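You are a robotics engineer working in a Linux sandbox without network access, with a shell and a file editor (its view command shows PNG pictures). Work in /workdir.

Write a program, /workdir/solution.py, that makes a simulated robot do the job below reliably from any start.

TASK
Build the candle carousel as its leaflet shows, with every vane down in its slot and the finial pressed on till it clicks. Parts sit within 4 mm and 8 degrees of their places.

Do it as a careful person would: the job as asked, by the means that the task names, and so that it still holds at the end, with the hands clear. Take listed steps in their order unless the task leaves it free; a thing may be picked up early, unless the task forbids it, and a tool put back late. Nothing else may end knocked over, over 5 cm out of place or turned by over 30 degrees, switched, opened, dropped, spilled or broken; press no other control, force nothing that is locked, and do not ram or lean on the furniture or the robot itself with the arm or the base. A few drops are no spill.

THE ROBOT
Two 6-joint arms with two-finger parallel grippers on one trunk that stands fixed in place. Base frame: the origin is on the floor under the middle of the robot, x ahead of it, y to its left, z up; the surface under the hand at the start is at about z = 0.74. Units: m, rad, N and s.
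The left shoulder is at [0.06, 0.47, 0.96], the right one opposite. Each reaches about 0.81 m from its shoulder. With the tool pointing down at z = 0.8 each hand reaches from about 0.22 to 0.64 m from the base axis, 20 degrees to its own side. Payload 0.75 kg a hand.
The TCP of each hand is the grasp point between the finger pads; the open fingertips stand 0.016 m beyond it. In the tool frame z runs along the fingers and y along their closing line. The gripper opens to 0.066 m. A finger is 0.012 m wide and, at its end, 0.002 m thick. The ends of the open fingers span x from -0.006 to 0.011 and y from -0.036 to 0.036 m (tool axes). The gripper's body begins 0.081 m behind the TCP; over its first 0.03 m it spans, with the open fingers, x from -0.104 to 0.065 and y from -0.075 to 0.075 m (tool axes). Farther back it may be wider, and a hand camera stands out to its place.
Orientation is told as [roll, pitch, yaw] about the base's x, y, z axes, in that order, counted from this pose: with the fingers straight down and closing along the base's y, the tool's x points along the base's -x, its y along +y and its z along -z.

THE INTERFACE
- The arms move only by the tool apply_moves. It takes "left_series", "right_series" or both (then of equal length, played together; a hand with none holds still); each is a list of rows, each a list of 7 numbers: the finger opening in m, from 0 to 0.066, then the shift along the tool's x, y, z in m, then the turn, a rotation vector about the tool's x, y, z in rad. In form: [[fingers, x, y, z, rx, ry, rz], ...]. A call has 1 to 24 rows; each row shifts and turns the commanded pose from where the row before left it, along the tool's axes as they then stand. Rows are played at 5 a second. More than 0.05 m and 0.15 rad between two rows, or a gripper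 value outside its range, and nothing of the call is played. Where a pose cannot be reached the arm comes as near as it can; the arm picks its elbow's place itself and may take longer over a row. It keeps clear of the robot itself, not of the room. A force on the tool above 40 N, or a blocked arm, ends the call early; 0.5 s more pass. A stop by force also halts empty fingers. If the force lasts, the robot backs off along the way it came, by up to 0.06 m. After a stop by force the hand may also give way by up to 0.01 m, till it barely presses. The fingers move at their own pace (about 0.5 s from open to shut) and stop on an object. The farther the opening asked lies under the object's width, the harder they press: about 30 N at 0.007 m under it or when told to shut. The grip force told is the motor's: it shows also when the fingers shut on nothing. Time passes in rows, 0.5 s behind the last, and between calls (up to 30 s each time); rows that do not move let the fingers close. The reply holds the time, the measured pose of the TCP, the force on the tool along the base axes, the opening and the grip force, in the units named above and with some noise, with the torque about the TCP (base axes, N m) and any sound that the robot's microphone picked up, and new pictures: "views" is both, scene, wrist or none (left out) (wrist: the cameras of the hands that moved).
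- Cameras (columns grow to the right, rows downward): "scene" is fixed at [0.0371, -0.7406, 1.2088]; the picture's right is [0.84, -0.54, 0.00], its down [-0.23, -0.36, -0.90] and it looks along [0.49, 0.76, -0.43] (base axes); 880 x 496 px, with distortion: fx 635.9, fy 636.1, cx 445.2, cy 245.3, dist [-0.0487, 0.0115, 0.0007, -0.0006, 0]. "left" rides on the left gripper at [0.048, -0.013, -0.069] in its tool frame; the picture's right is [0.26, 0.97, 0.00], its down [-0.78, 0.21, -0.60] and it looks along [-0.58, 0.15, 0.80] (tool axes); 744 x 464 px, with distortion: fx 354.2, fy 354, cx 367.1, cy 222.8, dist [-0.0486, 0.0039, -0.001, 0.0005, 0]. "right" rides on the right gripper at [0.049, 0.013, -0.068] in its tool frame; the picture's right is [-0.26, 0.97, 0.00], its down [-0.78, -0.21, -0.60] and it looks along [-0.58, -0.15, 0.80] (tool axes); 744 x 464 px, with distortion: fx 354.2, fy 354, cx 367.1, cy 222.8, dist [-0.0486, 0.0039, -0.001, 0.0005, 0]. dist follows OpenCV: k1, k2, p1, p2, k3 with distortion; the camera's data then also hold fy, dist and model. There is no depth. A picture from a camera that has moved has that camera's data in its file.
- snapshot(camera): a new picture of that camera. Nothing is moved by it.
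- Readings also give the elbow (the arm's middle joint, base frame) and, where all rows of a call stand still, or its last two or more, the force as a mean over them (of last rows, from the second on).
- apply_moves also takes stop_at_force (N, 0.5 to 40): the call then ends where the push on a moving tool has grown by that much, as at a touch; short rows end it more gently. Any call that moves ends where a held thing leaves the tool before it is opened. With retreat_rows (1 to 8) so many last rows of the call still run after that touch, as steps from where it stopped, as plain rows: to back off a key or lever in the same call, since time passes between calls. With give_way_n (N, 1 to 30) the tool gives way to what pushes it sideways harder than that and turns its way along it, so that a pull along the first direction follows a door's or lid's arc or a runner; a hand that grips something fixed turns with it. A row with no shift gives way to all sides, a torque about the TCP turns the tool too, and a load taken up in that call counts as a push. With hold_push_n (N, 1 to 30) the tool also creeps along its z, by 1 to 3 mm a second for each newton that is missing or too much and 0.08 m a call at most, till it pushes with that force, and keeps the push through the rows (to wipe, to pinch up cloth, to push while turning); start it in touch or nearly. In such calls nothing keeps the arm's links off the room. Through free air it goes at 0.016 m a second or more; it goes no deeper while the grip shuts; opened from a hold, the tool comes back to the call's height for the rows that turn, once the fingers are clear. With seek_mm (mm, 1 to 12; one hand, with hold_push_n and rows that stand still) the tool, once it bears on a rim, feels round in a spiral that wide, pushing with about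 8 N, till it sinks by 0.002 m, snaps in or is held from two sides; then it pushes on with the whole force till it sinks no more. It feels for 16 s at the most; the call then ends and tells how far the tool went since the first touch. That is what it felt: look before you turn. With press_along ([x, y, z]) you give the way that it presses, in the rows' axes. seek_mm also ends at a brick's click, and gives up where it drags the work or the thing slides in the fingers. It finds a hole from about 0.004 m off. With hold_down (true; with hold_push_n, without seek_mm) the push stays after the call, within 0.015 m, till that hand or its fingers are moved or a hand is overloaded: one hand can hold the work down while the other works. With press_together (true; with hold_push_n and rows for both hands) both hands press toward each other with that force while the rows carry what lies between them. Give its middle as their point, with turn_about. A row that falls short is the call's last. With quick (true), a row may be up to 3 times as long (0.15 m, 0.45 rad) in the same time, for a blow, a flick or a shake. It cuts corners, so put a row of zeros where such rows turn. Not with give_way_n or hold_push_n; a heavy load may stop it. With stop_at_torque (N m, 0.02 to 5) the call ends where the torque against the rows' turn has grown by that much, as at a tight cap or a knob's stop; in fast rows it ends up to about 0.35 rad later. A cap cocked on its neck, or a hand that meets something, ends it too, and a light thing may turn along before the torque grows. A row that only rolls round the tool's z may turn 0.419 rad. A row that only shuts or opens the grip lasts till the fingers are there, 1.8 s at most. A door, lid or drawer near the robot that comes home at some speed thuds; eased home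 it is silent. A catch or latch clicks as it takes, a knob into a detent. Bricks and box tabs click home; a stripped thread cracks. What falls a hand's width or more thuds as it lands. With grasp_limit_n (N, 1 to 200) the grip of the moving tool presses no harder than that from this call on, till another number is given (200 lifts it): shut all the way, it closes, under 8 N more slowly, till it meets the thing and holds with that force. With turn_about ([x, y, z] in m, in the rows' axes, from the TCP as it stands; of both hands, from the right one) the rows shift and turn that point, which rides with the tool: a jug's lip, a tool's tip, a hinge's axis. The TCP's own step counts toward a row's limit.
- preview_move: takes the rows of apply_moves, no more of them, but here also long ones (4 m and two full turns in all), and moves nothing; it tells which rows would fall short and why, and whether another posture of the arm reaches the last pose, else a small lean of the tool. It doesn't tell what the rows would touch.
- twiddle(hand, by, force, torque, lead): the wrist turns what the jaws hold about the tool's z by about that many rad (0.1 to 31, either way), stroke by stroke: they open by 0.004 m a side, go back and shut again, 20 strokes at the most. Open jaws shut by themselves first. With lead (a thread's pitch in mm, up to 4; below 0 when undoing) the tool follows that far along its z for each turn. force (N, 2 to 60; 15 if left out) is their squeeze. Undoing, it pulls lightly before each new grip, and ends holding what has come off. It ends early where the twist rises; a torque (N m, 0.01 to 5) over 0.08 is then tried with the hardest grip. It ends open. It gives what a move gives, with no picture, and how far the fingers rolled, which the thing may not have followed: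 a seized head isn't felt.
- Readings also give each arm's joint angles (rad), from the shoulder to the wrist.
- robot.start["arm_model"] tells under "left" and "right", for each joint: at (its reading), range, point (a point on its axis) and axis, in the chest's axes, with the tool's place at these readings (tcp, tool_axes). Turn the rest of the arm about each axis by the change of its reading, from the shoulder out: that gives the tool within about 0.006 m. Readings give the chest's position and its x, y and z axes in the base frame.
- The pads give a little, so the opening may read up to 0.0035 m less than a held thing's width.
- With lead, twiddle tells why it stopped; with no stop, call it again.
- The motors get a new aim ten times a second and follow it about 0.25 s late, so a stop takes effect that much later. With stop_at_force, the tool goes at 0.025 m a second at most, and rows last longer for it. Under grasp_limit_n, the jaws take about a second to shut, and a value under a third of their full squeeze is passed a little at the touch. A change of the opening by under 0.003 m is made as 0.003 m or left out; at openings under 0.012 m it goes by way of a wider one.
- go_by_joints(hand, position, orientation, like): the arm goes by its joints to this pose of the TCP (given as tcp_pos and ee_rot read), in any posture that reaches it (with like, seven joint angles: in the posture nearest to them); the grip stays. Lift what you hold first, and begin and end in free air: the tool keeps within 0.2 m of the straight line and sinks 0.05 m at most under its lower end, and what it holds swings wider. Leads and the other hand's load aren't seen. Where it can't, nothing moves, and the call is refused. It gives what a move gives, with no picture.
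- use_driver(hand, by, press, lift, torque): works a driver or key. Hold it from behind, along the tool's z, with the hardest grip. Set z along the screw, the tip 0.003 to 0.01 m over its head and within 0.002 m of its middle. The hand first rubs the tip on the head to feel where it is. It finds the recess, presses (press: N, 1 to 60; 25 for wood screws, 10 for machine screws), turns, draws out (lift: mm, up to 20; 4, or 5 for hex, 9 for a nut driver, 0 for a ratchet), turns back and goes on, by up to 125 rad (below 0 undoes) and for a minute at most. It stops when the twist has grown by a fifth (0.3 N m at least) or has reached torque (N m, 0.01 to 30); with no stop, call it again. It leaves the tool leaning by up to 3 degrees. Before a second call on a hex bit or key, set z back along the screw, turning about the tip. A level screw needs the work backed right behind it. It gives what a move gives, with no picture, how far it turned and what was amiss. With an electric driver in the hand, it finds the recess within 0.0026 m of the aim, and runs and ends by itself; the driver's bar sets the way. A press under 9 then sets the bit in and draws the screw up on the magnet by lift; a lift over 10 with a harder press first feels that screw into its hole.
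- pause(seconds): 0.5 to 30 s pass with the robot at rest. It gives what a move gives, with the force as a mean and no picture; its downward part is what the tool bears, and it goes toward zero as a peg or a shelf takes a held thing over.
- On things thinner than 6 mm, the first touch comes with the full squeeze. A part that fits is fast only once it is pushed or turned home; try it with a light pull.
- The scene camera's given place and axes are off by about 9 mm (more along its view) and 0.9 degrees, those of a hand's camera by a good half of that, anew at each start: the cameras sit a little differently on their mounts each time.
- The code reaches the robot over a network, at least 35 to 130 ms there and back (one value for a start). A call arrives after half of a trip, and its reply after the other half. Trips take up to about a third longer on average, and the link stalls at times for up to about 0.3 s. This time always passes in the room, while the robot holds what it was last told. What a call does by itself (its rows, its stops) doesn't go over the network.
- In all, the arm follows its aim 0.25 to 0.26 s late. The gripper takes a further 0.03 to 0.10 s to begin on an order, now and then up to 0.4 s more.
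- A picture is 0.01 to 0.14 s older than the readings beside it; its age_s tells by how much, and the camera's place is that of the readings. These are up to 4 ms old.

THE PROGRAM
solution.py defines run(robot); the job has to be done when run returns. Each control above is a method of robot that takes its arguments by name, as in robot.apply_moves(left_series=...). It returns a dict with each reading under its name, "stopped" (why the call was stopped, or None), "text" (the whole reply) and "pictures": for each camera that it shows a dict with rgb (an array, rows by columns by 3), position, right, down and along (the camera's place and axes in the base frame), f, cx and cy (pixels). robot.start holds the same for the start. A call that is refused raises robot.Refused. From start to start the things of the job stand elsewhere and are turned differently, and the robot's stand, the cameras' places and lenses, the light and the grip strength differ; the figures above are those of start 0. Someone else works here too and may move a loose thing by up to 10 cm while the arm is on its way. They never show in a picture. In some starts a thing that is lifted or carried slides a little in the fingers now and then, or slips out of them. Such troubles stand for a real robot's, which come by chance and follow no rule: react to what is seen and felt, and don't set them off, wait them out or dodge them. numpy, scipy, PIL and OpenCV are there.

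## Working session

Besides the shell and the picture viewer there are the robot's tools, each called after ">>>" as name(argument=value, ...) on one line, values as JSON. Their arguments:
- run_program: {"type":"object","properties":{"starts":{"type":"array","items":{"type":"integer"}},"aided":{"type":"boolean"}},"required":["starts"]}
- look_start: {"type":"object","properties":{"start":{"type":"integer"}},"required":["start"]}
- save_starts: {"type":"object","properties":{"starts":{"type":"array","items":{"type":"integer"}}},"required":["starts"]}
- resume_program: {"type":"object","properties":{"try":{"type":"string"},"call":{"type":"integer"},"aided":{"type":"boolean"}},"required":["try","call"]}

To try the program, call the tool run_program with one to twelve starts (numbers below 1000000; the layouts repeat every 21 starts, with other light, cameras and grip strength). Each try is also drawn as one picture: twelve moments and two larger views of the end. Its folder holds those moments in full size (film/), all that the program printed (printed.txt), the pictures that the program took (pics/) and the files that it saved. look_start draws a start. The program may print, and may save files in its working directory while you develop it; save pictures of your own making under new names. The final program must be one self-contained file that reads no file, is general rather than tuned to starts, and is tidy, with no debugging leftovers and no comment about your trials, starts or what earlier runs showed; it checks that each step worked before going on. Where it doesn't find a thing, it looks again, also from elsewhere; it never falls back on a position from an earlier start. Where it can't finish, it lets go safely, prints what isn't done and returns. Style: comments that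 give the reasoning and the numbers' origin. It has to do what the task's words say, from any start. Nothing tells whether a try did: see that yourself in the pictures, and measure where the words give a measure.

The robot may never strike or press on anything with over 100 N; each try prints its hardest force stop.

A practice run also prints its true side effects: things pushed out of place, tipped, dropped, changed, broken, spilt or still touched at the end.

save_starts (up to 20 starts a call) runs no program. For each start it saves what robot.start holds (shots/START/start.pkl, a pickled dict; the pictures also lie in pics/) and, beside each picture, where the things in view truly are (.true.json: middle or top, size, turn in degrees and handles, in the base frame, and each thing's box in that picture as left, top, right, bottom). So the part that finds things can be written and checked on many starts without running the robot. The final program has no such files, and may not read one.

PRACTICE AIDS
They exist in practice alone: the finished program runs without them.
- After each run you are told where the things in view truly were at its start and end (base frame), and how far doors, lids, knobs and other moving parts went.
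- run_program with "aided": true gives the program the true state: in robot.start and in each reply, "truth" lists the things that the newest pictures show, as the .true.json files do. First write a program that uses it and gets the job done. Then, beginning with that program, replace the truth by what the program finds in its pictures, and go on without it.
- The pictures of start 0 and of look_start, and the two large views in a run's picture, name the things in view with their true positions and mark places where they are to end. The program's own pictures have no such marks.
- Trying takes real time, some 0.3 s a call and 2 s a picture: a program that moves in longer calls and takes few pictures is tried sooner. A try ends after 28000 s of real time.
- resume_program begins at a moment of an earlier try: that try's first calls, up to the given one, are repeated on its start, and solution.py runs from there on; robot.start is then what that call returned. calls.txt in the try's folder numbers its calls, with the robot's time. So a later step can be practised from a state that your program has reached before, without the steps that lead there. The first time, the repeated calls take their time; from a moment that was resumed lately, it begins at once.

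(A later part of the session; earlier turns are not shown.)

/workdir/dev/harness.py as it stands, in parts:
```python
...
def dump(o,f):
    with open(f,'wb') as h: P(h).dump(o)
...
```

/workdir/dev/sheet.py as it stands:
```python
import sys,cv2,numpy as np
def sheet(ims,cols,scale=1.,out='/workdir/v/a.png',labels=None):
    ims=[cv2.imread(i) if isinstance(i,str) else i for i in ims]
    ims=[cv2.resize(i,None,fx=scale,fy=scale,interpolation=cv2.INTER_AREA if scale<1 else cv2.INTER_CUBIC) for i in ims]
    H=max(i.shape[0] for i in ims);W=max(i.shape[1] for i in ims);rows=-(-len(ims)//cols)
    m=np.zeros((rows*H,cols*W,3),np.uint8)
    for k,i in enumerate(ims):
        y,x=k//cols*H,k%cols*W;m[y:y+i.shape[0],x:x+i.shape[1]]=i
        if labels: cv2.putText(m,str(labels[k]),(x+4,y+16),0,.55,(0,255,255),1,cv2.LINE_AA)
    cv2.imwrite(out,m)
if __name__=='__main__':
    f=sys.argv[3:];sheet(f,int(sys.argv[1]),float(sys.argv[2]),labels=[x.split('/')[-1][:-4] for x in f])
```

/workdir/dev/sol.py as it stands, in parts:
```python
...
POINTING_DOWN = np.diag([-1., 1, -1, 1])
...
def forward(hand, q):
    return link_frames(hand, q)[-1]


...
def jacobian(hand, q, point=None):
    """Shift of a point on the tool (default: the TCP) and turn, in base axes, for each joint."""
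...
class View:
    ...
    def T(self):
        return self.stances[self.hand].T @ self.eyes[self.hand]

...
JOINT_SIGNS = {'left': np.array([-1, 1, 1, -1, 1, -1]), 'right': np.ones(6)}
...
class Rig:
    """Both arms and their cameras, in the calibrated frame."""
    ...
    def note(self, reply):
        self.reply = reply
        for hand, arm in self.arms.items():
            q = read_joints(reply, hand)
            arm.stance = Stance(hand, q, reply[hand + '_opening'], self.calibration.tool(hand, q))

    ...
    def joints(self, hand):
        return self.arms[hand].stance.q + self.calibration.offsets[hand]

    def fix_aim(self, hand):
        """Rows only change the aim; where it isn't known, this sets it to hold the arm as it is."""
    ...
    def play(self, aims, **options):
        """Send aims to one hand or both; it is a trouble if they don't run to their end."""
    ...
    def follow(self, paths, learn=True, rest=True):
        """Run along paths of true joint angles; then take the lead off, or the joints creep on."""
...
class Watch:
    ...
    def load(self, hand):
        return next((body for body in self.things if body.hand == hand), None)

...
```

```bash
cd /workdir && cat > /tmp/h.py <<'E'
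import sys;sys.path.insert(0,'/workdir/dev')
from tools import *
np.set_printoptions(precision=1,linewidth=220)
M=pickle.load(open('runs/012_start2/moves.pkl','rb'))
S=[m for m in M if len(m['path'])==2]
print(len(S))
for j in range(6):
    d=np.array([(m['q']-m['q0'])[j]*1e3 for m in S if m['way'][j]==0])
    print(j,len(d),np.histogram(abs(d),np.arange(-.25,12,.5))[0])
# cases: which driven joints kick the others
for k in range(6):
    X=np.array([(m['q']-m['q0'])*1e3*(m['way']==0) for m in S if m['way'][k]!=0 and abs(m['way']).sum()==1])
    if len(X): print('only',k,len(X),np.sqrt((X**2).mean(0)))
X=np.array([(m['q']-m['q0'])*1e3*(m['way']==0) for m in S]);print(np.corrcoef(X.T).round(2))
E
./py /tmp/h.py; sed -n 1,60p dev/servolog.py | cut -c1-220
```

```text
124
0 77 [53 24  0  0  0  0  0  0  0  0  0  0  0  0  0  0  0  0  0  0  0  0  0  0]
1 94 [44 45  4  0  0  0  0  0  1  0  0  0  0  0  0  0  0  0  0  0  0  0  0  0]
2 96 [28 24  7  8  6  2  2  1  3  1  3  2  0  2  1  0  0  0  1  0  2  0  0  1]
3 96 [33 18  5  7 13  2  3  2  6  1  1  0  0  0  1  1  0  1  0  0  1  0  1  0]
4 101 [25 12 10  9  9  2  3  7  4  5  3  3  2  0  1  1  1  1  0  1  0  0  0  0]
5 59 [21  0  4  2 11  0  3  4  4  0  4  0  1  0  2  0  0  0  1  0  1  0  0  0]
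only 0 12 [0.  0.4 2.8 2.9 2.1 4.6]
only 1 9 [0.2 0.  6.7 2.2 5.3 3.5]
only 2 9 [0.3 0.3 0.  1.2 3.9 2. ]
only 3 4 [0.2 0.3 4.4 0.  3.3 3.4]
only 4 3 [0.1 0.3 0.6 1.2 0.  0.1]
only 5 18 [0.2 0.5 4.4 1.9 4.1 0. ]
[[ 1.  -0.  -0.1 -0.  -0.   0. ]
 [-0.   1.   0.  -0.  -0.1  0. ]
 [-0.1  0.   1.   0.  -0.8 -0. ]
 [-0.  -0.   0.   1.  -0.  -0.5]
 [-0.  -0.1 -0.8 -0.   1.   0. ]
 [ 0.   0.  -0.  -0.5  0.   1. ]]
from tools import *
np.set_printoptions(precision=1,suppress=True,linewidth=200,formatter={'float':lambda x:'%6.1f'%x})
def series(s):
    log,out,l=pickle.load(open(f'runs/008_start{s}/servo.pkl','rb'));cal,V,tr=pickle.load(open(f'runs/008_start{s}/survey.pkl','rb'))
    cmd={h:forward(h,V[0].stances[h].q) for h in HANDS};S={h:[] for h in HANDS}
    for k,kw,r in log:
        for h in HANDS:
            rows=kw.get(h+'_series',[])
            for row in rows: cmd[h]=cmd[h]@twist(row[1:])
            if h+'_ee_rot' in r and (rows or k=='pause'):
                qj=np.delete(np.array(r[h+'_joint angles']),2)*([-1,1,1,-1,1,-1] if h=='left' else 1)
                S[h].append((r['t'],len(rows),inverse(h,cmd[h]),inverse(h,read_pose(r,h)),qj,r[h+'_ft_force']))
    return S
if __name__=='__main__':
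  S=series(3)['left'];i=[k for k,x in enumerate(S) if x[1]==0][9]
  for a,b in zip(S[i-5:i+26],S[i-4:i+27]): print('%5.1f %2d'%(b[0],b[1]),'dA',(b[2]-a[2])*1e3,'dq',(b[3]-a[3])*1e3,'lead',(b[2]-b[3])*1e3)
  print(np.std([x[3]-x[4] for x in S],0)*1e3,np.mean([x[3]-x[4] for x in S],0)*1e3)
```

```bash
cd /workdir && cp solution.py dev/main_solution.py && cat > solution.py <<'E'
import sys;sys.path.insert(0,'/workdir/dev')
from harness import *
def run(robot):
    rig=Rig(robot);h='right';arm=rig.arms[h];out={}
    rig.fix_aim(h)
    goal=np.array([.5,.6,1.5,.3,.7,.2]);a=rig.joints(h)
    rig.follow({h:a+(goal-a)*np.linspace(0,1,20)[1:,None]})
    def rec(name,f,n=10):
        L=[]
        for k in range(n):
            q0=arm.stance.q.copy();f(k);L.append(np.r_[arm.stance.q-q0,arm.aim-arm.stance.q])
        L=np.array(L)*1e3;out[name]=L
        print(name,'rms',np.sqrt((L[:,:6]**2).mean(0)),'lead sd',L[:,6:].std(0))
    E=np.eye(6)
    def ramp(j,d,n,z=0,**kw):
        return lambda k:rig.play({h:[arm.aim+E[j]*d*(-1)**k*f for f in np.r_[np.linspace(0,1,n+1)[1:],[1]*z]]},**kw)
    rec('pause',lambda k:rig.note(robot.pause(seconds=1)),6)
    rec('zero2',ramp(0,0,2))
    rec('zero10',ramp(0,0,10),6)
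    rec('J1 tiny',ramp(0,.001,2))
    rec('J1 2',ramp(0,.008,2))
    rec('J1 10',ramp(0,.008,10))
    rec('J1 2+8',ramp(0,.008,2,8))
    rec('J1 20',ramp(0,.008,20))
    rec('J1 force',ramp(0,.008,2,stop_at_force=30))
    rec('J6 2',ramp(5,.015,2))
    rec('J6 10',ramp(5,.015,10))
    rec('J3 2',ramp(2,.015,2))
    rec('J3 10',ramp(2,.015,10))
    def gj(d):
        def f(k):
            arm.aim=arm.aim+E[0]*d*(-1)**k;T=forward(h,arm.aim)
            rig.note(robot.go_by_joints(hand=h,position=T[:3,3].tolist(),orientation=Rotation.from_matrix((T@POINTING_DOWN)[:3,:3]).as_euler('xyz').tolist(),like=list(rig.reply[h+'_joint angles'])))
        return f
    rec('gbj0',gj(0));rec('gbj8',gj(.008))
    pickle.dump(out,open('out.pkl','wb'))
E
./py -c "import harness"
```

```text
(no output)
```

>>> run_program(starts=[2], aided=true)

```text
start 2: the program crashed; ended at 6 s after 2 calls; force stops 0; side effects: none; picture: runs/013_start2/film.png
truly, at the start (base frame, m): carousel platter middle [0.619, -0.327, 0.83], turned 4.0 degrees; wooden tree middle [0.657, -0.151, 0.768], turned 3.0 degrees; wooden tree middle [0.596, -0.119, 0.776], turned 128.0 degrees; wooden tree middle [0.657, -0.069, 0.768], turned 26.0 degrees; turned post middle [0.378, -0.14, 0.818], turned -90.0 degrees; turned post middle [0.378, -0.2, 0.818], turned -90.0 degrees; cross beam middle [0.313, 0.03, 0.753], turned -90.0 degrees; small taper middle [0.303, -0.14, 0.784], turned -90.0 degrees; small taper middle [0.303, -0.19, 0.784], turned -90.0 degrees; small taper middle [0.303, -0.24, 0.784], turned -90.0 degrees; small taper middle [0.303, -0.29, 0.784], turned -90.0 degrees; rotor hub middle [0.456, -0.284, 0.763], turned -2.0 degrees; rotor vane middle [0.448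, 0.345, 0.759], turned -155.0 degrees; rotor vane middle [0.324, 0.241, 0.759], turned -110.0 degrees; rotor vane middle [0.43, 0.23, 0.761], turned 1.0 degrees; rotor vane middle [0.586, 0.339, 0.758], turned -153.0 degrees
truly, at the end (base frame, m): carousel platter middle [0.619, -0.327, 0.83], turned 4.0 degrees; wooden tree middle [0.657, -0.151, 0.768], turned 3.0 degrees; wooden tree middle [0.596, -0.119, 0.776], turned 128.0 degrees; wooden tree middle [0.657, -0.069, 0.768], turned 26.0 degrees; turned post middle [0.378, -0.14, 0.818], turned -90.0 degrees; turned post middle [0.378, -0.2, 0.818], turned -90.0 degrees; cross beam middle [0.313, 0.03, 0.753], turned -90.0 degrees; small taper middle [0.303, -0.14, 0.784], turned -90.0 degrees; small taper middle [0.303, -0.19, 0.784], turned -90.0 degrees; small taper middle [0.303, -0.24, 0.784], turned -90.0 degrees; small taper middle [0.303, -0.29, 0.784], turned -90.0 degrees; rotor hub middle [0.456, -0.284, 0.763], turned -2.0 degrees; rotor vane middle [0.448, 0.345, 0.759], turned -155.0 degrees; rotor vane middle [0.324, 0.241, 0.759], turned -110.0 degrees; rotor vane middle [0.43, 0.23, 0.761], turned 1.0 degrees; rotor vane middle [0.586, 0.339, 0.758], turned -153.0 degrees
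Traceback (most recent call last):
  File "solution.py", line 7, in run
    rig.follow({h:a+(goal-a)*np.linspace(0,1,20)[1:,None]})
    ~~~~~~~~~~^^^^^^^^^^^^^^^^^^^^^^^^^^^^^^^^^^^^^^^^^^^^^
  File "/workdir/dev/harness.py", line 43, in <lambda>
    orig=getattr(cls,name);setattr(cls,name,lambda self,*a,**k:f(orig,self,*a,**k))
                                                               ~^^^^^^^^^^^^^^^^^^
  File "/workdir/dev/harness.py", line 90, in _
    MOVES.append(dict(n=R.n,h=h,q0=q0,a0=a0,L=L,aims=np.array(aims),way=way,path=p-a.offsets,q=a.stance.q,aim=a.aim,learn=k.get('learn',True),grip=a.grip))
                        ^^^
AttributeError: 'NoneType' object has no attribute 'n'
```

```bash
cd /workdir && sed -i 's/^from harness import \*/from sol import *\nimport pickle;np.set_printoptions(precision=1,suppress=True,linewidth=200)/' solution.py && head -4 solution.py
```

```text
import sys;sys.path.insert(0,'/workdir/dev')
from sol import *
import pickle;np.set_printoptions(precision=1,suppress=True,linewidth=200)
def run(robot):
```

>>> run_program(starts=[2], aided=true)

```text
start 2: the program ran to its end; ended at 252 s after 144 calls; force stops 0; side effects: none; picture: runs/014_start2/film.png
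truly, at the start (base frame, m): carousel platter middle [0.619, -0.327, 0.83], turned 4.0 degrees; wooden tree middle [0.657, -0.151, 0.768], turned 3.0 degrees; wooden tree middle [0.596, -0.119, 0.776], turned 128.0 degrees; wooden tree middle [0.657, -0.069, 0.768], turned 26.0 degrees; turned post middle [0.378, -0.14, 0.818], turned -90.0 degrees; turned post middle [0.378, -0.2, 0.818], turned -90.0 degrees; cross beam middle [0.313, 0.03, 0.753], turned -90.0 degrees; small taper middle [0.303, -0.14, 0.784], turned -90.0 degrees; small taper middle [0.303, -0.19, 0.784], turned -90.0 degrees; small taper middle [0.303, -0.24, 0.784], turned -90.0 degrees; small taper middle [0.303, -0.29, 0.784], turned -90.0 degrees; rotor hub middle [0.456, -0.284, 0.763], turned -2.0 degrees; rotor vane middle [0.448, 0.345, 0.759], turned -155.0 degrees; rotor vane middle [0.324, 0.241, 0.759], turned -110.0 degrees; rotor vane middle [0.43, 0.23, 0.761], turned 1.0 degrees; rotor vane middle [0.586, 0.339, 0.758], turned -153.0 degrees
truly, at the end (base frame, m): carousel platter middle [0.619, -0.327, 0.83], turned 4.0 degrees; wooden tree middle [0.657, -0.151, 0.768], turned 3.0 degrees; wooden tree middle [0.596, -0.119, 0.776], turned 128.0 degrees; wooden tree middle [0.657, -0.069, 0.768], turned 26.0 degrees; turned post middle [0.378, -0.14, 0.818], turned -90.0 degrees; turned post middle [0.378, -0.2, 0.818], turned -90.0 degrees; cross beam middle [0.313, 0.03, 0.753], turned -90.0 degrees; small taper middle [0.303, -0.14, 0.784], turned -90.0 degrees; small taper middle [0.303, -0.19, 0.784], turned -90.0 degrees; small taper middle [0.303, -0.24, 0.784], turned -90.0 degrees; small taper middle [0.303, -0.29, 0.784], turned -90.0 degrees; rotor hub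 middle [0.456, -0.284, 0.763], turned -2.0 degrees; rotor vane middle [0.448, 0.345, 0.759], turned -155.0 degrees; rotor vane middle [0.324, 0.241, 0.759], turned -110.0 degrees; rotor vane middle [0.43, 0.23, 0.761], turned 1.0 degrees; rotor vane middle [0.586, 0.339, 0.758], turned -153.0 degrees
pause rms [0.2 0.2 0.5 0.1 0.2 0.1] lead sd [0.2 0.2 0.5 0.2 0.1 0.1]
zero2 rms [0.1 0.1 0.1 0.1 0.  0.1] lead sd [0.1 0.1 0.1 0.1 0.  0.1]
zero10 rms [0.2 0.3 0.7 0.7 0.8 0.1] lead sd [0.2 0.2 0.2 0.6 0.1 0.1]
J1 tiny rms [0.  0.1 0.  0.  0.  0.6] lead sd [0.5 0.3 0.1 0.  0.1 0.9]
J1 2 rms [2.4 0.2 0.3 3.7 1.5 4.4] lead sd [3.4 0.2 0.5 4.9 1.5 4.7]
J1 10 rms [2.3 0.2 0.3 0.1 0.4 3.2] lead sd [2.9 0.4 0.2 0.1 0.6 1.9]
J1 2+8 rms [3.3 0.2 0.4 1.  0.8 3.5] lead sd [2.5 0.1 0.3 0.7 0.4 1.9]
J1 20 rms [2.2 0.2 0.2 0.2 0.6 4.3] lead sd [3.  0.2 0.2 0.1 0.1 2.2]
J1 force rms [2.6 0.3 0.2 0.1 0.2 4.4] lead sd [2.7 0.2 0.2 0.1 0.1 2.4]
J6 2 rms [0.5 0.2 0.2 5.1 1.4 9.8] lead sd [0.2 0.1 0.1 3.2 1.2 6.9]
J6 10 rms [0.1 0.2 0.4 4.5 0.2 6. ] lead sd [0.1 0.1 0.2 2.8 0.2 6.6]
J3 2 rms [0.2 0.3 5.5 2.3 3.2 2.9] lead sd [0.2 0.3 5.7 2.4 1.8 2.5]
J3 10 rms [0.2 0.3 8.4 2.7 6.  3.7] lead sd [0.1 0.5 4.4 2.2 3.7 2.9]
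gbj0 rms [0.1 0.1 0.4 0.  0.2 0. ] lead sd [0.1 0.1 0.4 0.  0.1 0.1]
gbj8 rms [2.9 0.4 0.4 0.2 1.8 3.6] lead sd [2.9 0.3 0.6 0.1 0.3 1.9]
```

```bash
cd /workdir && cp dev/main_solution.py solution.py; python -c "
import pickle,numpy as np
np.set_printoptions(precision=1,suppress=True,linewidth=200)
o=pickle.load(open('runs/014_start2/out.pkl','rb'))
for k in ['J1 20','J1 2','J6 10','J3 10']: print(k);print(o[k])
"
```

```text
J1 20
[[  1.7  -0.3  -0.3  -0.1   1.8   2.8   2.9 -20.7  -4.6   4.9  -2.1  -4.1]
 [ -2.1  -0.2  -0.2  -0.3  -0.2  -3.2  -3.  -20.5  -4.4   5.2  -1.9  -1. ]
 [  3.2   0.2  -0.3   0.   -0.2   5.1   1.7 -20.7  -4.1   5.2  -1.7  -6. ]
 [ -3.   -0.4   0.1   0.1   0.2  -5.   -3.3 -20.3  -4.2   5.1  -1.9  -1. ]
 [  2.4   0.2   0.2  -0.2   0.1   5.    2.3 -20.5  -4.4   5.4  -1.9  -6. ]
 [ -1.4  -0.   -0.2   0.3  -0.2  -4.8  -4.3 -20.5  -4.2   5.   -1.8  -1.1]
 [  1.3  -0.2   0.1  -0.1   0.2   3.1   2.4 -20.3  -4.3   5.2  -1.9  -4.2]
 [ -1.9  -0.1   0.1  -0.1   0.   -3.2  -3.7 -20.2  -4.4   5.2  -1.9  -1.1]
 [  2.4   0.1  -0.3  -0.   -0.1   5.    1.9 -20.3  -4.2   5.2  -1.9  -6. ]
 [ -2.3  -0.1   0.2   0.1   0.   -4.9  -3.9 -20.2  -4.3   5.2  -1.9  -1.1]]
J1 2
[[  3.6  -0.2   0.1  -0.1  -0.   -2.    4.9 -22.3  -4.7  -1.7  -5.1   5. ]
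 [ -0.3  -0.   -0.    0.1  -1.    0.2  -2.7 -22.2  -4.6  -1.8  -4.1   4.8]
 [  1.1   0.    0.3  -0.2  -1.9   1.9   4.2 -22.3  -4.9  -1.6  -2.2   2.9]
 [ -0.5   0.    0.3   0.3  -1.7  -2.   -3.3 -22.3  -5.3  -1.9  -0.5   4.9]
 [  2.6  -0.   -0.1 -11.1  -0.   11.    2.2 -22.3  -5.1   9.2  -0.5  -6.1]
 [ -1.9  -0.2  -0.4  -1.    3.8  -2.   -3.9 -22.   -4.7  10.2  -4.3  -4.1]
 [  3.    0.6  -0.3   0.4  -0.4   4.1   1.1 -22.7  -4.5   9.8  -3.9  -8.2]
 [ -3.4  -0.3  -0.6   2.7   0.5  -5.9  -3.6 -22.4  -3.8   7.1  -4.4  -2.2]
 [  3.   -0.2  -0.2   2.3  -0.8   2.    1.4 -22.2  -3.7   4.9  -3.6  -4.2]
 [ -2.1  -0.    0.1  -0.1   0.   -2.   -4.5 -22.2  -3.8   5.   -3.7  -2.1]]
J6 10
[[ -0.2   0.4  -1.1   3.9   0.5   0.   -0.2 -20.5  -3.2  -1.7  -4.3  10.7]
 [ -0.1   0.1  -0.3  -6.9  -0.1   2.   -0.1 -20.7  -2.8   5.3  -4.2  -6.3]
 [ -0.1  -0.1  -0.6   5.1  -0.3  -0.1  -0.  -20.6  -2.3   0.2  -3.8   8.8]
 [  0.2   0.1   0.3  -7.1   0.1   3.   -0.2 -20.7  -2.6   7.3  -3.9  -9.2]
 [ -0.1   0.1   0.1   5.    0.    0.   -0.1 -20.8  -2.6   2.3  -3.9   5.8]
 [ -0.    0.1  -0.2  -1.2  -0.2  -5.2  -0.  -20.8  -2.4   3.5  -3.7  -4. ]
 [  0.   -0.    0.1   1.1   0.    9.   -0.  -20.8  -2.5   2.4  -3.7   2. ]
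 [  0.2   0.1   0.1  -3.    0.1  -5.   -0.2 -20.9  -2.6   5.3  -3.8  -8.1]
 [ -0.2  -0.2  -0.1  -2.    0.    7.1  -0.  -20.7  -2.5   7.3  -3.9  -0.2]
 [  0.1   0.2   0.1   5.   -0.1 -13.   -0.1 -20.9  -2.6   2.3  -3.8  -2.2]]
J3 10
[[ -0.3  -0.4   3.6  -1.8  -0.2  -1.9   0.4 -21.2   3.5   1.8  -3.8   4.8]
 [ -0.    0.1  -4.5  -1.3   0.3   8.8   0.5 -21.3  -6.9   3.1  -4.1  -4. ]
 [  0.4  -0.2   8.8   1.2  -6.4  -2.8   0.1 -21.1  -0.7   1.9   2.3  -1.2]
 [ -0.3  -0.4  -8.9   0.1   9.6   0.    0.4 -20.7  -6.8   1.8  -7.3  -1.2]
 [  0.    0.   10.4   5.6  -6.7  -6.2   0.4 -20.7  -2.2  -3.9  -0.6   4.9]
 [  0.1   0.5 -12.2  -1.7   6.7   0.3   0.3 -21.2  -5.   -2.2  -7.3   4.6]
 [ -0.3   0.4   2.8  -4.2  -2.2   1.8   0.6 -21.6   7.2   2.   -5.    2.9]
 [  0.1   0.2  -1.6  -0.1  -1.    1.9   0.5 -21.8  -6.2   2.   -4.    1. ]
 [ -0.1  -0.1   9.    3.6  -4.   -2.2   0.6 -21.7  -0.2  -1.6  -0.1   3.2]
 [  0.2   0.4 -12.8  -1.7  11.    0.1   0.4 -22.2  -2.4   0.2 -11.    3. ]]
```

```bash
cd /workdir && cat > solution.py <<'E'
import sys;sys.path.insert(0,'/workdir/dev')
from sol import *
import pickle;np.set_printoptions(precision=1,suppress=True,linewidth=200)
def run(robot):
    rig=Rig(robot);h='right';arm=rig.arms[h];out={}
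    rig.fix_aim(h)
    goal=np.array([.5,.6,1.5,.3,.7,.2]);a=rig.joints(h)
    rig.follow({h:a+(goal-a)*np.linspace(0,1,20)[1:,None]})
    def tau():
        r=robot.pause(seconds=1);rig.note(r)
        return jacobian(h,arm.stance.q).T@np.r_[r[h+'_ft_force'],r[h+'_wrist_torque']]
    def rec(name,f,n=10):
        L=[]
        for k in range(n):
            q0=arm.stance.q.copy();t=rig.reply['t'];f(k);t=rig.reply['t']-t;x=tau();L.append(np.r_[arm.stance.q-q0,arm.aim-arm.stance.q,x,arm.aim])
        L=np.array(L)*1e3;out[name]=L
        print(name,'rms',np.sqrt((L[:,:6]**2).mean(0)),'lead sd',L[:,6:12].std(0),'%.1f'%t)
    E=np.eye(6)
    def ramp(j,d,n,z=0,**kw):
        return lambda k:rig.play({h:[arm.aim+E[j]*d*(-1)**k*f for f in np.r_[np.linspace(0,1,n+1)[1:],[1]*z]]},**kw)
    def gj(j,d,alt=-1):
        def f(k):
            arm.aim=arm.aim+E[j]*d*alt**k;T=forward(h,arm.aim)
            rig.note(robot.go_by_joints(hand=h,position=T[:3,3].tolist(),orientation=Rotation.from_matrix((T@POINTING_DOWN)[:3,:3]).as_euler('xyz').tolist(),like=np.insert(arm.aim*JOINT_SIGNS[h],2,0).tolist()))
        return f
    rec('gbj0',gj(0,0),3);print(rig.reply['text'][:10])
    rec('gbj J1',gj(0,.008),8);rec('gbj J6',gj(5,.015),8);rec('gbj J3',gj(2,.015),8);rec('gbj J5',gj(4,.015),8);rec('gbj J4',gj(3,.015),8)
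    rec('gbj J2',gj(1,.004,1),10)
    gj(0,0)(0);print(rig.reply['text'])
    rec('row J1',lambda k:rig.play({h:[arm.aim+E[0]*.0005]}),14)
    rec('row J6',lambda k:rig.play({h:[arm.aim+E[5]*.002]}),14)
    rec('row J2',lambda k:rig.play({h:[arm.aim+E[1]*.001]}),14)
    pickle.dump(out,open('out.pkl','wb'))
E
```

```text
(no output)
```

>>> run_program(starts=[2], aided=true)

```text
start 2: the program ran to its end; ended at 227 s after 193 calls; force stops 0; side effects: none; picture: runs/015_start2/film.png
truly, at the start (base frame, m): carousel platter middle [0.619, -0.327, 0.83], turned 4.0 degrees; wooden tree middle [0.657, -0.151, 0.768], turned 3.0 degrees; wooden tree middle [0.596, -0.119, 0.776], turned 128.0 degrees; wooden tree middle [0.657, -0.069, 0.768], turned 26.0 degrees; turned post middle [0.378, -0.14, 0.818], turned -90.0 degrees; turned post middle [0.378, -0.2, 0.818], turned -90.0 degrees; cross beam middle [0.313, 0.03, 0.753], turned -90.0 degrees; small taper middle [0.303, -0.14, 0.784], turned -90.0 degrees; small taper middle [0.303, -0.19, 0.784], turned -90.0 degrees; small taper middle [0.303, -0.24, 0.784], turned -90.0 degrees; small taper middle [0.303, -0.29, 0.784], turned -90.0 degrees; rotor hub middle [0.456, -0.284, 0.763], turned -2.0 degrees; rotor vane middle [0.448, 0.345, 0.759], turned -155.0 degrees; rotor vane middle [0.324, 0.241, 0.759], turned -110.0 degrees; rotor vane middle [0.43, 0.23, 0.761], turned 1.0 degrees; rotor vane middle [0.586, 0.339, 0.758], turned -153.0 degrees
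truly, at the end (base frame, m): carousel platter middle [0.619, -0.327, 0.83], turned 4.0 degrees; wooden tree middle [0.657, -0.151, 0.768], turned 3.0 degrees; wooden tree middle [0.596, -0.119, 0.776], turned 128.0 degrees; wooden tree middle [0.657, -0.069, 0.768], turned 26.0 degrees; turned post middle [0.378, -0.14, 0.818], turned -90.0 degrees; turned post middle [0.378, -0.2, 0.818], turned -90.0 degrees; cross beam middle [0.313, 0.03, 0.753], turned -90.0 degrees; small taper middle [0.303, -0.14, 0.784], turned -90.0 degrees; small taper middle [0.303, -0.19, 0.784], turned -90.0 degrees; small taper middle [0.303, -0.24, 0.784], turned -90.0 degrees; small taper middle [0.303, -0.29, 0.784], turned -90.0 degrees; rotor hub middle [0.456, -0.284, 0.763], turned -2.0 degrees; rotor vane middle [0.448, 0.345, 0.759], turned -155.0 degrees; rotor vane middle [0.324, 0.241, 0.759], turned -110.0 degrees; rotor vane middle [0.43, 0.23, 0.761], turned 1.0 degrees; rotor vane middle [0.586, 0.339, 0.758], turned -153.0 degrees
gbj0 rms [0.2 0.2 1.6 0.2 1.4 0.2] lead sd [0.2 0.1 1.1 0.1 0.7 0.1] 0.7
t: 12.5
le
gbj J1 rms [3.  0.4 0.8 1.  1.4 2.7] lead sd [3.  0.5 1.  0.9 2.1 1.6] 0.8
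gbj J6 rms [0.7 0.4 1.  3.6 2.1 8.5] lead sd [0.7 0.5 0.9 2.9 1.3 4.9] 0.7
gbj J3 rms [0.3 0.3 7.6 3.4 3.8 4.8] lead sd [0.2 0.2 4.2 1.8 2.6 3.3] 0.8
gbj J5 rms [ 0.3  0.3  0.9  1.4 10.4  3.7] lead sd [0.2 0.2 0.8 0.9 4.6 2.6] 0.7
gbj J4 rms [0.3 0.3 0.8 9.9 1.3 4.3] lead sd [0.4 0.2 0.9 4.6 1.7 2.7] 0.8
gbj J2 rms [0.3 3.7 0.9 2.1 3.3 1. ] lead sd [0.2 4.5 0.9 2.2 2.1 2. ] 0.8
t: 129.5
left_tcp_pos: [0.2671, 0.1147, 1.076]
left_ee_rot: [0.013, 0.005, 0.0]
left_ft_force: [-0.2, 0.1, -0.3]
left_wrist_torque: [0.0, -0.01, -0.01]
left_opening: 0.066
left_grasp_force: 0.0
left_joint angles: [1.044, 0.192, 0.0, 1.269, 0.0, 1.693, 1.042]
left_elbow: [0.1179, 0.3699, 1.243]
right_tcp_pos: [0.5192, -0.1759, 0.8279]
right_ee_rot: [0.316, -0.234, 0.063]
right_ft_force: [-7.7, -5.0, 2.7]
right_wrist_torque: [0.06, -0.12, -0.03]
right_opening: 0.066
right_grasp_force: 0.1
right_joint angles: [0.501, 0.62, 0.0, 1.503, 0.297, 0.7, 0.202]
right_elbow: [0.2552, -0.3631, 1.1699]
chest position: [-0.0001, -0.0, 0.9602]
chest axes: [[1.0, 0.0, 0.0], [0.0, 1.0, 0.0], [0.0, 0.0, 1.0]]
row J1 rms [0.2 0.6 0.7 1.1 0.9 2.2] lead sd [1.3 1.7 1.2 1.8 1.2 3.3] 0.7
row J6 rms [0.3 0.3 0.3 0.7 0.4 4.3] lead sd [0.9 0.7 0.5 1.7 0.6 2.8] 0.7
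row J2 rms [0.3 0.6 1.2 0.5 3.9 0.1] lead sd [0.5 2.1 2.2 0.9 4.7 0.1] 0.8
```

```bash
cd /workdir && cp dev/main_solution.py solution.py; python -c "
import pickle,numpy as np
o=pickle.load(open('runs/015_start2/out.pkl','rb'))
f=lambda x,p='%5.1f':' '.join(p%v for v in x)
for k in ['gbj J1','gbj J6','gbj J2','row J1','row J6','row J2']:
    print(k)
    for r in o[k]: print(f(r[:6]),'|',f(r[6:12]),'|',f(r[12:18],'%5.0f'))
"
```

```text
gbj J1
  4.9  -0.2   0.8  -0.1  -1.4  -2.0 |   3.8 -24.2  -0.9  -0.1  -9.4   2.7 |  -782  -703 -1753   -75  -820   -31
 -0.9  -0.4   1.5   0.1  -2.1   0.1 |  -3.2 -23.8  -2.4  -0.3  -7.3   2.6 |  -133  -702 -1604   104  -639     7
  1.3  -0.1   0.2  -0.3   0.1   3.6 |   3.5 -23.6  -2.7   0.1  -7.4  -1.0 |  -734  -311 -1605     6  -827    21
 -1.7   0.4  -0.1  -0.2  -0.1  -2.1 |  -2.9 -24.0  -2.5   0.3  -7.3   1.1 |   -25   -41  -924   110  -412     5
  2.1  -0.7   0.4  -1.6  -0.0   2.2 |   3.0 -23.3  -2.9   1.9  -7.2  -1.1 |  -762    72   -60  -103   -24    42
 -2.5  -0.3   0.6   1.6  -1.7  -3.9 |  -2.5 -23.0  -3.5   0.3  -5.6   2.8 |   248  -362  -282   116   120    -2
  4.3   0.0  -0.1  -1.7  -1.1   3.8 |   1.2 -23.0  -3.4   2.0  -4.4  -1.0 |  -768  -258  -860   -99  -307   -33
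 -3.8  -0.1   1.2   0.1  -2.4  -1.9 |  -3.0 -22.9  -4.5   1.9  -2.0   0.8 |   109  -330 -1357   116  -530   -19
gbj J6
 -1.4   0.0   0.2   2.1   0.1  10.0 |  -1.6 -22.9  -4.7  -0.1  -2.1   5.8 |   291    62  -624    48  -398   -74
 -1.0  -0.1   0.1   4.7  -0.1 -15.1 |  -0.6 -22.8  -4.8  -4.8  -2.1   5.9 |   222  -646  -899    91  -365   -24
 -0.8  -0.3   1.2   2.1  -2.3   9.9 |   0.3 -22.5  -6.0  -6.9   0.3  11.0 |  -301  -350 -1008  -104  -526   -87
  0.0  -0.7   0.4  -7.0   4.4  -3.0 |   0.2 -21.8  -6.5   0.0  -4.2  -1.0 |   188  -303  -780   110  -298     1
  0.4  -0.0   0.5  -2.2  -1.6   7.2 |  -0.2 -21.8  -7.0   2.3  -2.5   6.8 |   -26  -378 -1404   175  -576    20
 -0.1  -0.3  -0.5   2.1  -0.3  -9.0 |  -0.1 -21.5  -6.6   0.2  -2.2   0.9 |   105   934  1332  -192   447   -37
 -0.6   0.6  -1.7   3.9   2.1   1.7 |   0.5 -22.0  -4.9  -3.7  -4.3  14.2 |   -26  -181     1  -128    -8   -88
 -0.1  -0.6   1.6   0.3  -2.0  -1.8 |   0.5 -21.4  -6.5  -4.0  -2.3   0.9 |   106  -536 -1135   106  -366     1
gbj J2
 -0.0  -0.3   1.2   0.2  -2.5   0.1 |  -0.7 -16.9  -4.2   6.9  -1.6  -6.4 |   -99   129   429  -109    27   -17
 -0.0   0.2  -0.1   1.7  -0.0  -0.3 |  -0.7 -13.0  -4.1   5.2  -1.6  -6.1 |   -64  -177   228   -89   230   -39
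 -0.1   0.8   1.7   2.0  -4.9  -2.0 |  -0.6  -9.8  -5.8   3.2   3.3  -4.1 |   -30 -1971 -2121   123  -630   -26
  0.3   0.5   0.1   1.0   2.9  -0.1 |  -0.9  -6.3  -5.8   2.2   0.4  -4.0 |   516  -709  1512   -64   975   -24
 -0.3   1.1   0.3   0.3   0.4  -1.7 |  -0.6  -3.4  -6.1   1.9   0.0  -2.3 |   437 -1741  -493    93   300   -38
 -0.1   4.3   0.5   3.6  -3.1  -1.2 |  -0.5  -3.7  -6.6  -1.7   3.1  -1.1 |    24 -2263 -1116    60   106   -52
  0.5   5.3  -0.4  -3.5   5.0   0.2 |  -1.0  -4.9  -6.1   1.8  -2.0  -1.3 |   411     6  1923   -36  1065    18
 -0.4   3.3  -0.3  -0.2  -0.4  -0.1 |  -0.7  -4.2  -5.8   2.0  -1.5  -1.3 |   342 -1077   540    13   788   -16
 -0.2   1.9   1.3   1.5  -4.1  -0.3 |  -0.5  -2.1  -7.1   0.5   2.6  -1.0 |   -33 -2196 -1665   117  -254   -24
  0.1   8.5  -0.9  -2.7   4.5   1.1 |  -0.6  -6.6  -6.2   3.2  -1.9  -2.1 |   437  -247  2270   -51  1484     9
row J1
  0.0   0.9  -1.1   0.1   0.5   0.1 |  -0.1  -7.5  -5.1   3.1  -2.4  -2.2 |    32  -766  1575   -64  1109    12
 -0.0   0.6  -0.4  -0.2  -0.1  -0.3 |   0.4  -8.1  -4.7   3.3  -2.3  -1.9 |   469  -421  1449     5   978     2
  0.0   0.4  -0.4  -0.1  -0.3   0.0 |   0.9  -8.5  -4.4   3.4  -2.0  -1.9 |  -229  -769   391   -60   447     5
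  0.3   0.4   0.2   0.1  -0.0   0.0 |   1.1  -8.9  -4.6   3.4  -2.0  -2.0 |  -170  -597   660   -99   562   -23
  0.1   1.3   0.2   0.1   0.3   0.1 |   1.5 -10.1  -4.8   3.2  -2.3  -2.0 |  -494  -519   882  -163   651   -15
  0.2   0.3   0.2   1.1  -0.1   0.0 |   1.8 -10.4  -4.9   2.1  -2.3  -2.0 |   -71 -1407  -709    44   144    -3
  0.3  -0.3   1.3  -0.1  -0.3  -0.1 |   2.0 -10.1  -6.2   2.2  -2.0  -2.0 |  -377 -1467 -1646     4  -498   -34
  0.5   0.4   1.1  -0.3  -1.5   0.1 |   2.0 -10.5  -7.3   2.5  -0.5  -2.0 |  -156 -1314 -1275    62  -320    -2
  0.1   0.3   0.6   0.0  -0.4  -0.0 |   2.4 -10.8  -7.9   2.4  -0.1  -2.0 |  -329 -1163  -714   -55   -45   -27
  0.3   0.7  -0.3   0.1   0.1   0.0 |   2.6 -11.5  -7.6   2.3  -0.2  -2.0 |  -385  -723  -318   -90    82   -31
  0.3   0.4  -0.2   0.1  -0.2   0.0 |   2.8 -12.0  -7.5   2.3  -0.0  -2.1 |  -565  -668  -342  -138    17   -39
 -0.0   0.5  -0.7   3.8   2.2  -8.1 |   3.4 -12.5  -6.8  -1.6  -2.2   6.1 |   904   871  2129   -65   997   -35
 -0.2   0.2  -0.7  -0.0   1.4  -0.0 |   4.1 -12.7  -6.1  -1.6  -3.6   6.1 |   178   523  1786  -193   860   -49
  0.3   0.5  -1.1   0.0   0.5   0.0 |   4.3 -13.2  -5.0  -1.6  -4.1   6.0 |   586   -51  1169   -21   651   -14
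row J6
 -0.1   0.6  -0.6   0.0   0.0  -0.0 |   4.4 -13.8  -4.4  -1.6  -4.1   8.0 |   173   518  1316  -102   577   -12
  0.1   0.0  -0.1   0.0  -0.1   0.0 |   4.3 -13.8  -4.3  -1.7  -4.1  10.0 |   130   -47   929   -46   481    19
  0.1   0.3   0.3   0.1   0.1   8.0 |   4.1 -14.2  -4.6  -1.7  -4.1   4.0 |  -135   -67  -210    52   -58    33
  0.7   0.2  -0.0  -1.7  -0.1   0.3 |   3.5 -14.4  -4.6  -0.0  -4.0   5.7 |  -179  -335   241     4   261    49
  0.5   0.2   0.0   0.2  -0.0   0.1 |   2.9 -14.6  -4.6  -0.2  -4.0   7.7 |  -291  -168   565   -65   417    23
  0.1   0.2  -0.1   0.0  -0.1   0.0 |   2.8 -14.8  -4.5  -0.2  -3.9   9.6 |   106  -610  -166    58   116     2
 -0.0   0.4  -0.2  -0.1   0.1   0.0 |   2.8 -15.2  -4.3  -0.1  -4.0  11.6 |  -667  -232   -73  -119   -29    10
  0.1   0.1  -0.0  -0.3  -0.1   8.6 |   2.7 -15.3  -4.3   0.2  -3.8   5.0 |  -569   193   818  -125   417    57
  0.3   0.1  -0.1  -1.5   0.1   0.3 |   2.4 -15.5  -4.2   1.7  -4.0   6.7 |   184   470  1020     7   439    25
  0.2  -0.0   0.1   0.1   0.0   0.0 |   2.2 -15.4  -4.2   1.6  -4.0   8.7 |   464  -668    99   165   203    33
 -0.1   0.4  -0.9  -0.1   1.5   0.0 |   2.3 -15.8  -3.3   1.7  -5.5  10.7 |  -328    87   543  -110   206     7
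  0.1  -0.1   0.0  -1.3   0.0  10.7 |   2.2 -15.7  -3.3   3.1  -5.5   1.9 |   287  -139   416    79   229    31
  0.1   0.2  -0.1   0.0  -0.1   0.0 |   2.0 -15.9  -3.2   3.0  -5.4   3.9 |   164    27   756    39   381    41
  0.5  -0.0   0.1  -0.2  -0.1   0.1 |   1.5 -15.9  -3.3   3.3  -5.3   5.8 |  -712   110   610  -188   222   -15
row J2
  0.1   0.7  -0.6   0.2   0.2   0.1 |   1.4 -15.6  -2.7   3.1  -5.5   5.8 |   224   304   817    16   397    15
  0.1   0.1   0.1   0.0   0.0   0.0 |   1.4 -14.7  -2.9   3.1  -5.5   5.8 |  -299   233   402   -80   207    10
  0.2   0.3   0.1   0.1  -0.1   0.0 |   1.2 -14.0  -2.9   3.0  -5.5   5.7 |  -342 -1349 -1888    51  -709   -26
  0.1  -0.0   1.2   0.1  -1.5  -0.0 |   1.1 -13.0  -4.1   3.0  -4.0   5.8 |    87 -1050  -575    10   122   -64
 -0.1   0.4   0.2  -0.0  -0.0  -0.0 |   1.1 -12.3  -4.3   3.0  -4.0   5.8 |  -414 -1248  -610   -30    91    -4
  0.1   0.2   0.1   0.0  -0.0  -0.0 |   1.1 -11.6  -4.5   3.0  -4.0   5.8 |   101  -908  -635    54    38   -17
  0.1   0.9   0.1   0.0  -3.6   0.0 |   1.0 -11.5  -4.6   3.0  -0.4   5.8 |   -84  -846  -454   -16   158   -33
  0.5  -0.1   1.4   0.2  -2.2   0.0 |   0.5 -10.4  -6.0   2.8   1.8   5.8 |  -288 -1641 -1019   -14   -44   -17
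 -0.2   0.9  -3.3   0.7  13.9  -0.1 |   0.7 -10.4  -2.7   2.1 -12.0   5.9 |   488   513  3631  -250  2022   -44
  0.0   1.1  -1.9   0.0   0.4   0.0 |   0.7 -10.4  -0.8   2.1 -12.4   5.8 |    60   249  2514  -256  1495   -46
 -0.6   0.5  -1.3  -0.2  -0.3  -0.0 |   1.3 -10.0   0.5   2.2 -12.1   5.9 |   186  -354  1810  -119  1230    -7
 -0.1   0.5  -0.1   0.1  -0.3   0.2 |   1.5  -9.5   0.6   2.1 -11.8   5.6 |   936 -1301   668    69   920   -80
 -0.5   0.6  -0.2   1.6  -0.1  -0.3 |   2.0  -9.1   0.8   0.5 -11.7   5.9 |   554  -895   701    -8   807   -42
 -0.4   0.3   0.0   0.3   0.3  -0.1 |   2.4  -8.4   0.8   0.2 -12.0   6.1 |  -206 -1669  -694   -43   195   -42
```

```bash
cd /workdir
tail -32 runs/012_start2/log.txt | cut -c1-220; cat src/30_shape.py | sed -n 1,195p
```

```text
 543  952    fit r 2 hub 0.90/351 d0.0 platter 0.81/17 d1.0 rel [ -0.   -0.4 155.9  -1.1   0.3  90.3] [-1.4  0.4  0.5]
 544  953    fingers r 62.0->62.0 0.1
 545  956    straight r [-0.3  0.6  1.5] F [7.1 6.3 1. ] o 62.0
 547  956    fit r 2 hub 0.20/355 d1.5 platter 0.31/16 d1.7 rel [ -0.7   1.  157.    1.1   0.5  91.9] [-3.2 -0.   0.7]
 547  956  mounted hub [ 1.   0.7  0.   1.1 -0.4  1.9] 0.20
 547  956 checkpoint
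 547  956  pick vane left [485.9 365.9 759.4] up [-0.1 -0.4  0.9] w 6.2 cost 1.4 tilt 28 skew 0 at [ 3.8  0.  12.3]
 550  964    fingers l 14.2->14.4 0.1
 553  973    fit l 1 vane 0.72/84 [-0.4 -0.7  2.5 -3.9 -0.2 -0.7]
 555  975    fit l 2 vane 0.74/167 [-0.1  0.   0.3  1.   2.1  0.9] [ 0.  -0.   0.1]
 556  978    straight l [-0.9 -0.1  0.4] F [-9.4  4.5 -1.4] o 14.4
 557  979    settle l 1 0.89 [-0.6  0.   0.7]
 558  980    fingers l 0.0->5.8 32.8
 559  984    straight l [0.8 0.  1.5] F [ 8.7 -3.5 -0.6] o 5.8
 560  984    fit l 1 vane 0.69/63 [ 1.6 -0.5 -2.5 -0.4 -0.7 -1.5]
 560  984  handover left [426.6 187.9 876.3] w 2.2 at [32.9 -0.3 11.7]
 562  990    fingers r 13.0->13.0 0.1
 562  990 Traceback (most recent call last):
  File "/workdir/dev/harness.py", line 73, in _
    log(' handover',part.hand,T[:3,3]*1e3,'w %.1f'%(taken.width[0]*1e3),'at',apply(taken.G[0],PADS)*1e3);return orig(s,part,T,held,taken)
                                                                                                                ~~~~^^^^^^^^^^^^^^^^^^^^^
  File "/workdir/dev/sol.py", line 2006, in hand_over
    self.go(taker, inverse(taker, rig.tool(giver) @ part.T @ relative @ shift(-BACK_OFF * EZ)))
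    ~~~~~~~^^^^^^^^^^^^^^^^^^^^^^^^^^^^^^^^^^^^^^^^^^^^^^^^^^^^^^^^^^^^^^^^^^^^^^^^^^^^^^^^^^^^
  File "/workdir/dev/sol.py", line 1820, in go
    way = find_way(arm, start, goal, self.solids(arms=[OTHER[hand]]), arm.stance.opening, self.load(hand))
  File "/workdir/dev/sol.py", line 1487, in find_way
    raise Trouble('no clear way for the %s arm' % hand)
sol.Trouble: no clear way for the right arm

 562  990 FAILED Trouble('no clear way for the right arm')
 562  990 cpu 74
# ---------------------------------------------------------------------------------------------
# Shapes: their outlines as a camera sees them, what they hide, and points on their surface
# ---------------------------------------------------------------------------------------------

MOST_PLANES = 18


def spaced(length, step):
    n = max(1, int(round(length / step)))
    return (np.arange(n) + .5) / n


def spread_out(P, count):
    """Indices of points that cover the given ones evenly."""
    chosen, gap = [], norm(P - P.mean(0))
    for _ in range(min(count, len(P))):
        chosen.append(gap.argmax())
        gap = np.minimum(gap if len(chosen) > 1 else np.inf, norm(P - P[chosen[-1]]))
    return chosen


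class Piece:
    """Part of a shape. Rows of `edges`: point, direction, the two faces' normals, colour."""

    def __init__(self):
        self.edges, self.limbs, self.hulls, self.skin = [], [], [], []

    def add_edge(self, P, along, n1, n2, colour):
        self.edges.append(np.hstack(np.broadcast_arrays(P, along, n1, n2) + (np.full((len(P), 1), colour),)))

    def add_skin(self, P, normal, colour):
        self.skin.append(np.hstack(np.broadcast_arrays(P, normal) + (np.full((len(P), 1), colour),)))


class Turned(Piece):
    """A solid of revolution; the profile (radius, height) runs outwards, up and back in."""

    def __init__(self, colour, profile, at=(0, 0, 0), step=1.5):
        super().__init__()
        at, profile = np.array(at, float), np.array(profile, float)
        steps = np.diff(profile, axis=0)
        normals = unit(steps[:, ::-1] * [1, -1])

        def ring(radius, height, fractions):
            out = np.c_[np.cos(2 * np.pi * fractions), np.sin(2 * np.pi * fractions), 0 * fractions]
            return at + radius * out + height * EZ, out

        for k, ((r, z), (dr, dz), (nr, nz)) in enumerate(zip(profile, steps, normals)):
            if k and r > 0 and angle_between(np.r_[normals[k - 1], 0], [nr, nz, 0]) > 25 * DEG:
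                P, out = ring(r, z, spaced(max(2 * np.pi * r, 10 * step), step))
                before = normals[k - 1, 0] * out + normals[k - 1, 1] * EZ
                self.add_edge(P, cross(EZ, out), before, nr * out + nz * EZ, colour)
            if dz > 0:
                for t in spaced(np.hypot(dr, dz), step):
                    self.limbs.append([at[0], at[1], at[2] + z + t * dz, r + t * dr, nr, nz, colour])
                corners = np.arange(16) / 16
                self.hulls.append(np.vstack([ring(r, z, corners)[0], ring(r + dr, z + dz, corners)[0]]))
            if dz >= 0:
                for t in spaced(np.hypot(dr, dz), 2 * step):
                    P, out = ring(r + t * dr, z + t * dz, spaced(max(2 * np.pi * (r + t * dr), 12 * step), 2 * step))
                    self.add_skin(P, nr * out + nz * EZ, colour)


class Solid(Piece):
    """The convex solid round the given corners."""

    def __init__(self, colour, corners, step=1.5):
        super().__init__()
        corners = np.array(corners, float)
        hull = ConvexHull(corners)
        self.hulls.append(corners)
        normals = hull.equations[:, :3]
        for i, (face, neighbours) in enumerate(zip(hull.simplices, hull.neighbors)):
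            for k, j in enumerate(neighbours):
                if j > i and angle_between(normals[i], normals[j]) > 1 * DEG:
                    a, b = corners[np.delete(face, k)]
                    self.add_edge(a + np.outer(spaced(norm(b - a), step), b - a), unit(b - a),
                                  normals[i], normals[j], colour)
        for plane in distinct(hull.equations):
            u = unit(cross(plane[:3], EX if abs(plane[0]) < .9 else EY))
            axes = np.array([u, cross(plane[:3], u)])
            flat = corners[abs(corners @ plane[:3] + plane[3]) < 1e-3] @ axes.T
            if len(flat):
                spans = [lo + (hi - lo) * spaced(hi - lo, 2 * step) for lo, hi in zip(flat.min(0), flat.max(0))]
                P = np.c_[tuple(grid(*spans))] @ axes - plane[3] * plane[:3]
                self.add_skin(P[(P @ normals.T + hull.equations[:, 3]).max(1) < 1e-3], plane[:3], colour)


class Hole(Piece):
    """The rim of a hole in a level face; its corners run anticlockwise seen from outside."""

    def __init__(self, colour, corners, facing=EZ, step=1.5):
        super().__init__()
        corners = np.array(corners, float)
        for a, b in zip(corners, np.roll(corners, -1, 0)):
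            along = unit(b - a)
            self.add_edge(a + np.outer(spaced(norm(b - a), step), b - a), along, facing, cross(facing, along), colour)


def distinct(planes):
    return planes[np.unique(planes.round(4) + 0., axis=0, return_index=True)[1]]


def box(x, y, z):
    return np.array(list(itertools.product(x, y, z)), float)


def circle(radius, z, at=(0, 0), n=16, start=0.):
    a = start + np.arange(n) * 2 * np.pi / n
    return np.c_[at[0] + radius * np.cos(a), at[1] + radius * np.sin(a), np.full(n, z)]


class Shape:
    """A rigid thing made of pieces. These are given in millimetres, and kept in metres."""

    def __init__(self, *pieces, feelers=256):
        def gather(name, width, lengths):
            rows = np.vstack([np.zeros((0, width))] + [r for p in pieces for r in getattr(p, name)])
            rows[:, :lengths] *= MM
            return rows

        self.edges, self.limbs, self.skin = gather('edges', 13, 3), gather('limbs', 7, 4), gather('skin', 7, 3)
        self.hulls = hulls = [h * MM for p in pieces for h in p.hulls]
        self.corners, self.feelers = np.vstack(hulls), feelers
        self.planes = np.tile([0, 0, 0, -1.], (len(hulls), MOST_PLANES, 1))
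        for planes, corners in zip(self.planes, hulls):
            found = distinct(ConvexHull(corners / MM).equations) * [1, 1, 1, MM]
            planes[:len(found)] = found
        self.centres = np.array([(h.min(0) + h.max(0)) / 2 for h in hulls])
        self.radii = np.array([norm(h - c).max() for h, c in zip(hulls, self.centres)])
        self.middle = (self.corners.min(0) + self.corners.max(0)) / 2
        self.radius = norm(self.corners - self.middle).max()
        # What lies inside another piece is no part of the surface.
        self.edges = self.edges[self.distance(self.edges[:, :3]) > -.2 * MM]
        self.skin = self.skin[self.distance(self.skin[:, :3] + .4 * MM * self.skin[:, 3:6]) > 0]

    @cached_property
    def bunches(self):
        """So many `feelers` spread over the surface, in bunches of 16, with their bounding balls."""
        P = np.vstack([self.corners, self.edges[:, :3], self.skin[:, :3]])
        corners = np.unique(self.corners, axis=0)[:self.feelers // 4 * (not len(self.limbs))]
        P = np.vstack([corners, P[spread_out(P, self.feelers - len(corners))]])
        P = np.resize(P, (1, self.feelers, 3))
        while P.shape[1] > 16:
            P = np.array([B[np.argsort(B[:, np.ptp(B, axis=0).argmax()])] for B in P]).reshape(2 * len(P), -1, 3)
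        centres = (P.min(1) + P.max(1)) / 2
        return P, centres, norm(P - centres[:, None]).max(1)

    def distance(self, P):
        """Signed distance of points from the surface (too small, if anything, near corners)."""
        nearest = np.full(P.shape[:-1], np.inf)
        for planes in self.planes:
            planes = planes[norm(planes[:, :3]) > 0]
            nearest = np.minimum(nearest, (P @ planes[:, :3].T + planes[:, 3]).max(-1))
        return nearest

    def outline(self, eye):
        """Edges that face the eye: points, directions, outward normals, colours, and whether
        each borders on the background rather than on another face."""
        P, along, n1, n2 = (self.edges[:, k:k + 3] for k in (0, 3, 6, 9))
        to_eye = unit(eye - P)
        c1, c2 = (n1 * to_eye).sum(1), (n2 * to_eye).sum(1)
        border = c1 * c2 < 0
        # A face seen almost edge-on puts two edges on one another; the inner one is left out.
        keep = border | ((np.minimum(c1, c2) > .2) & ((n1 * n2).sum(1) < .8))
        found = [(P[keep], along[keep], (n1 + n2)[keep], self.edges[keep, 12], border[keep])]
        axis, radius, nr, nz, colour = self.limbs[:, :3], *self.limbs[:, 3:].T
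        to_eye = eye - axis
        cosine = (radius - to_eye[:, 2] * nz / nr) / np.maximum(norm(to_eye[:, :2]), 1e-6)
        keep = abs(cosine) < .98
        for side in (1, -1):
            a = heading(to_eye[keep]) + side * np.arccos(cosine[keep])
            out = np.c_[np.cos(a), np.sin(a), 0 * a]
            normal = nr[keep, None] * out + nz[keep, None] * EZ
            found.append((axis[keep] + radius[keep, None] * out, cross(normal, cross(EZ, out)), normal,
                          colour[keep], np.ones(len(a), bool)))
        return [np.concatenate(column) for column in zip(*found)]

    def hides(self, P, eye, margin=-.12 * MM):
        """Which points are hidden from the eye by this shape, grown by the margin."""
        hidden = np.zeros(len(P), bool)
        ray = P - eye
        length, to_centre = norm(ray), self.centres - eye
        ahead = np.clip(ray @ to_centre.T / length[:, None], 0, length[:, None])
        aside = (to_centre ** 2).sum(1) - 2 * ahead * (ray @ to_centre.T) / length[:, None] + ahead ** 2
        i, k = np.nonzero(aside < (self.radii + max(margin, 0)) ** 2)
        if len(i):
            height = (self.planes[..., :3] @ eye + self.planes[..., 3] - margin)[k]
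            slope = (self.planes[k, :, :3] @ ray[i, :, None])[..., 0]
            with np.errstate(divide='ignore', invalid='ignore'):
                at = -height / slope
            enter = np.where(slope < 0, at, 0).max(1)
            leave = np.where(slope > 0, at, 1).min(1)
            hidden[i[np.maximum(enter, 0) < np.minimum(leave, 1)]] = True
        return hidden
```

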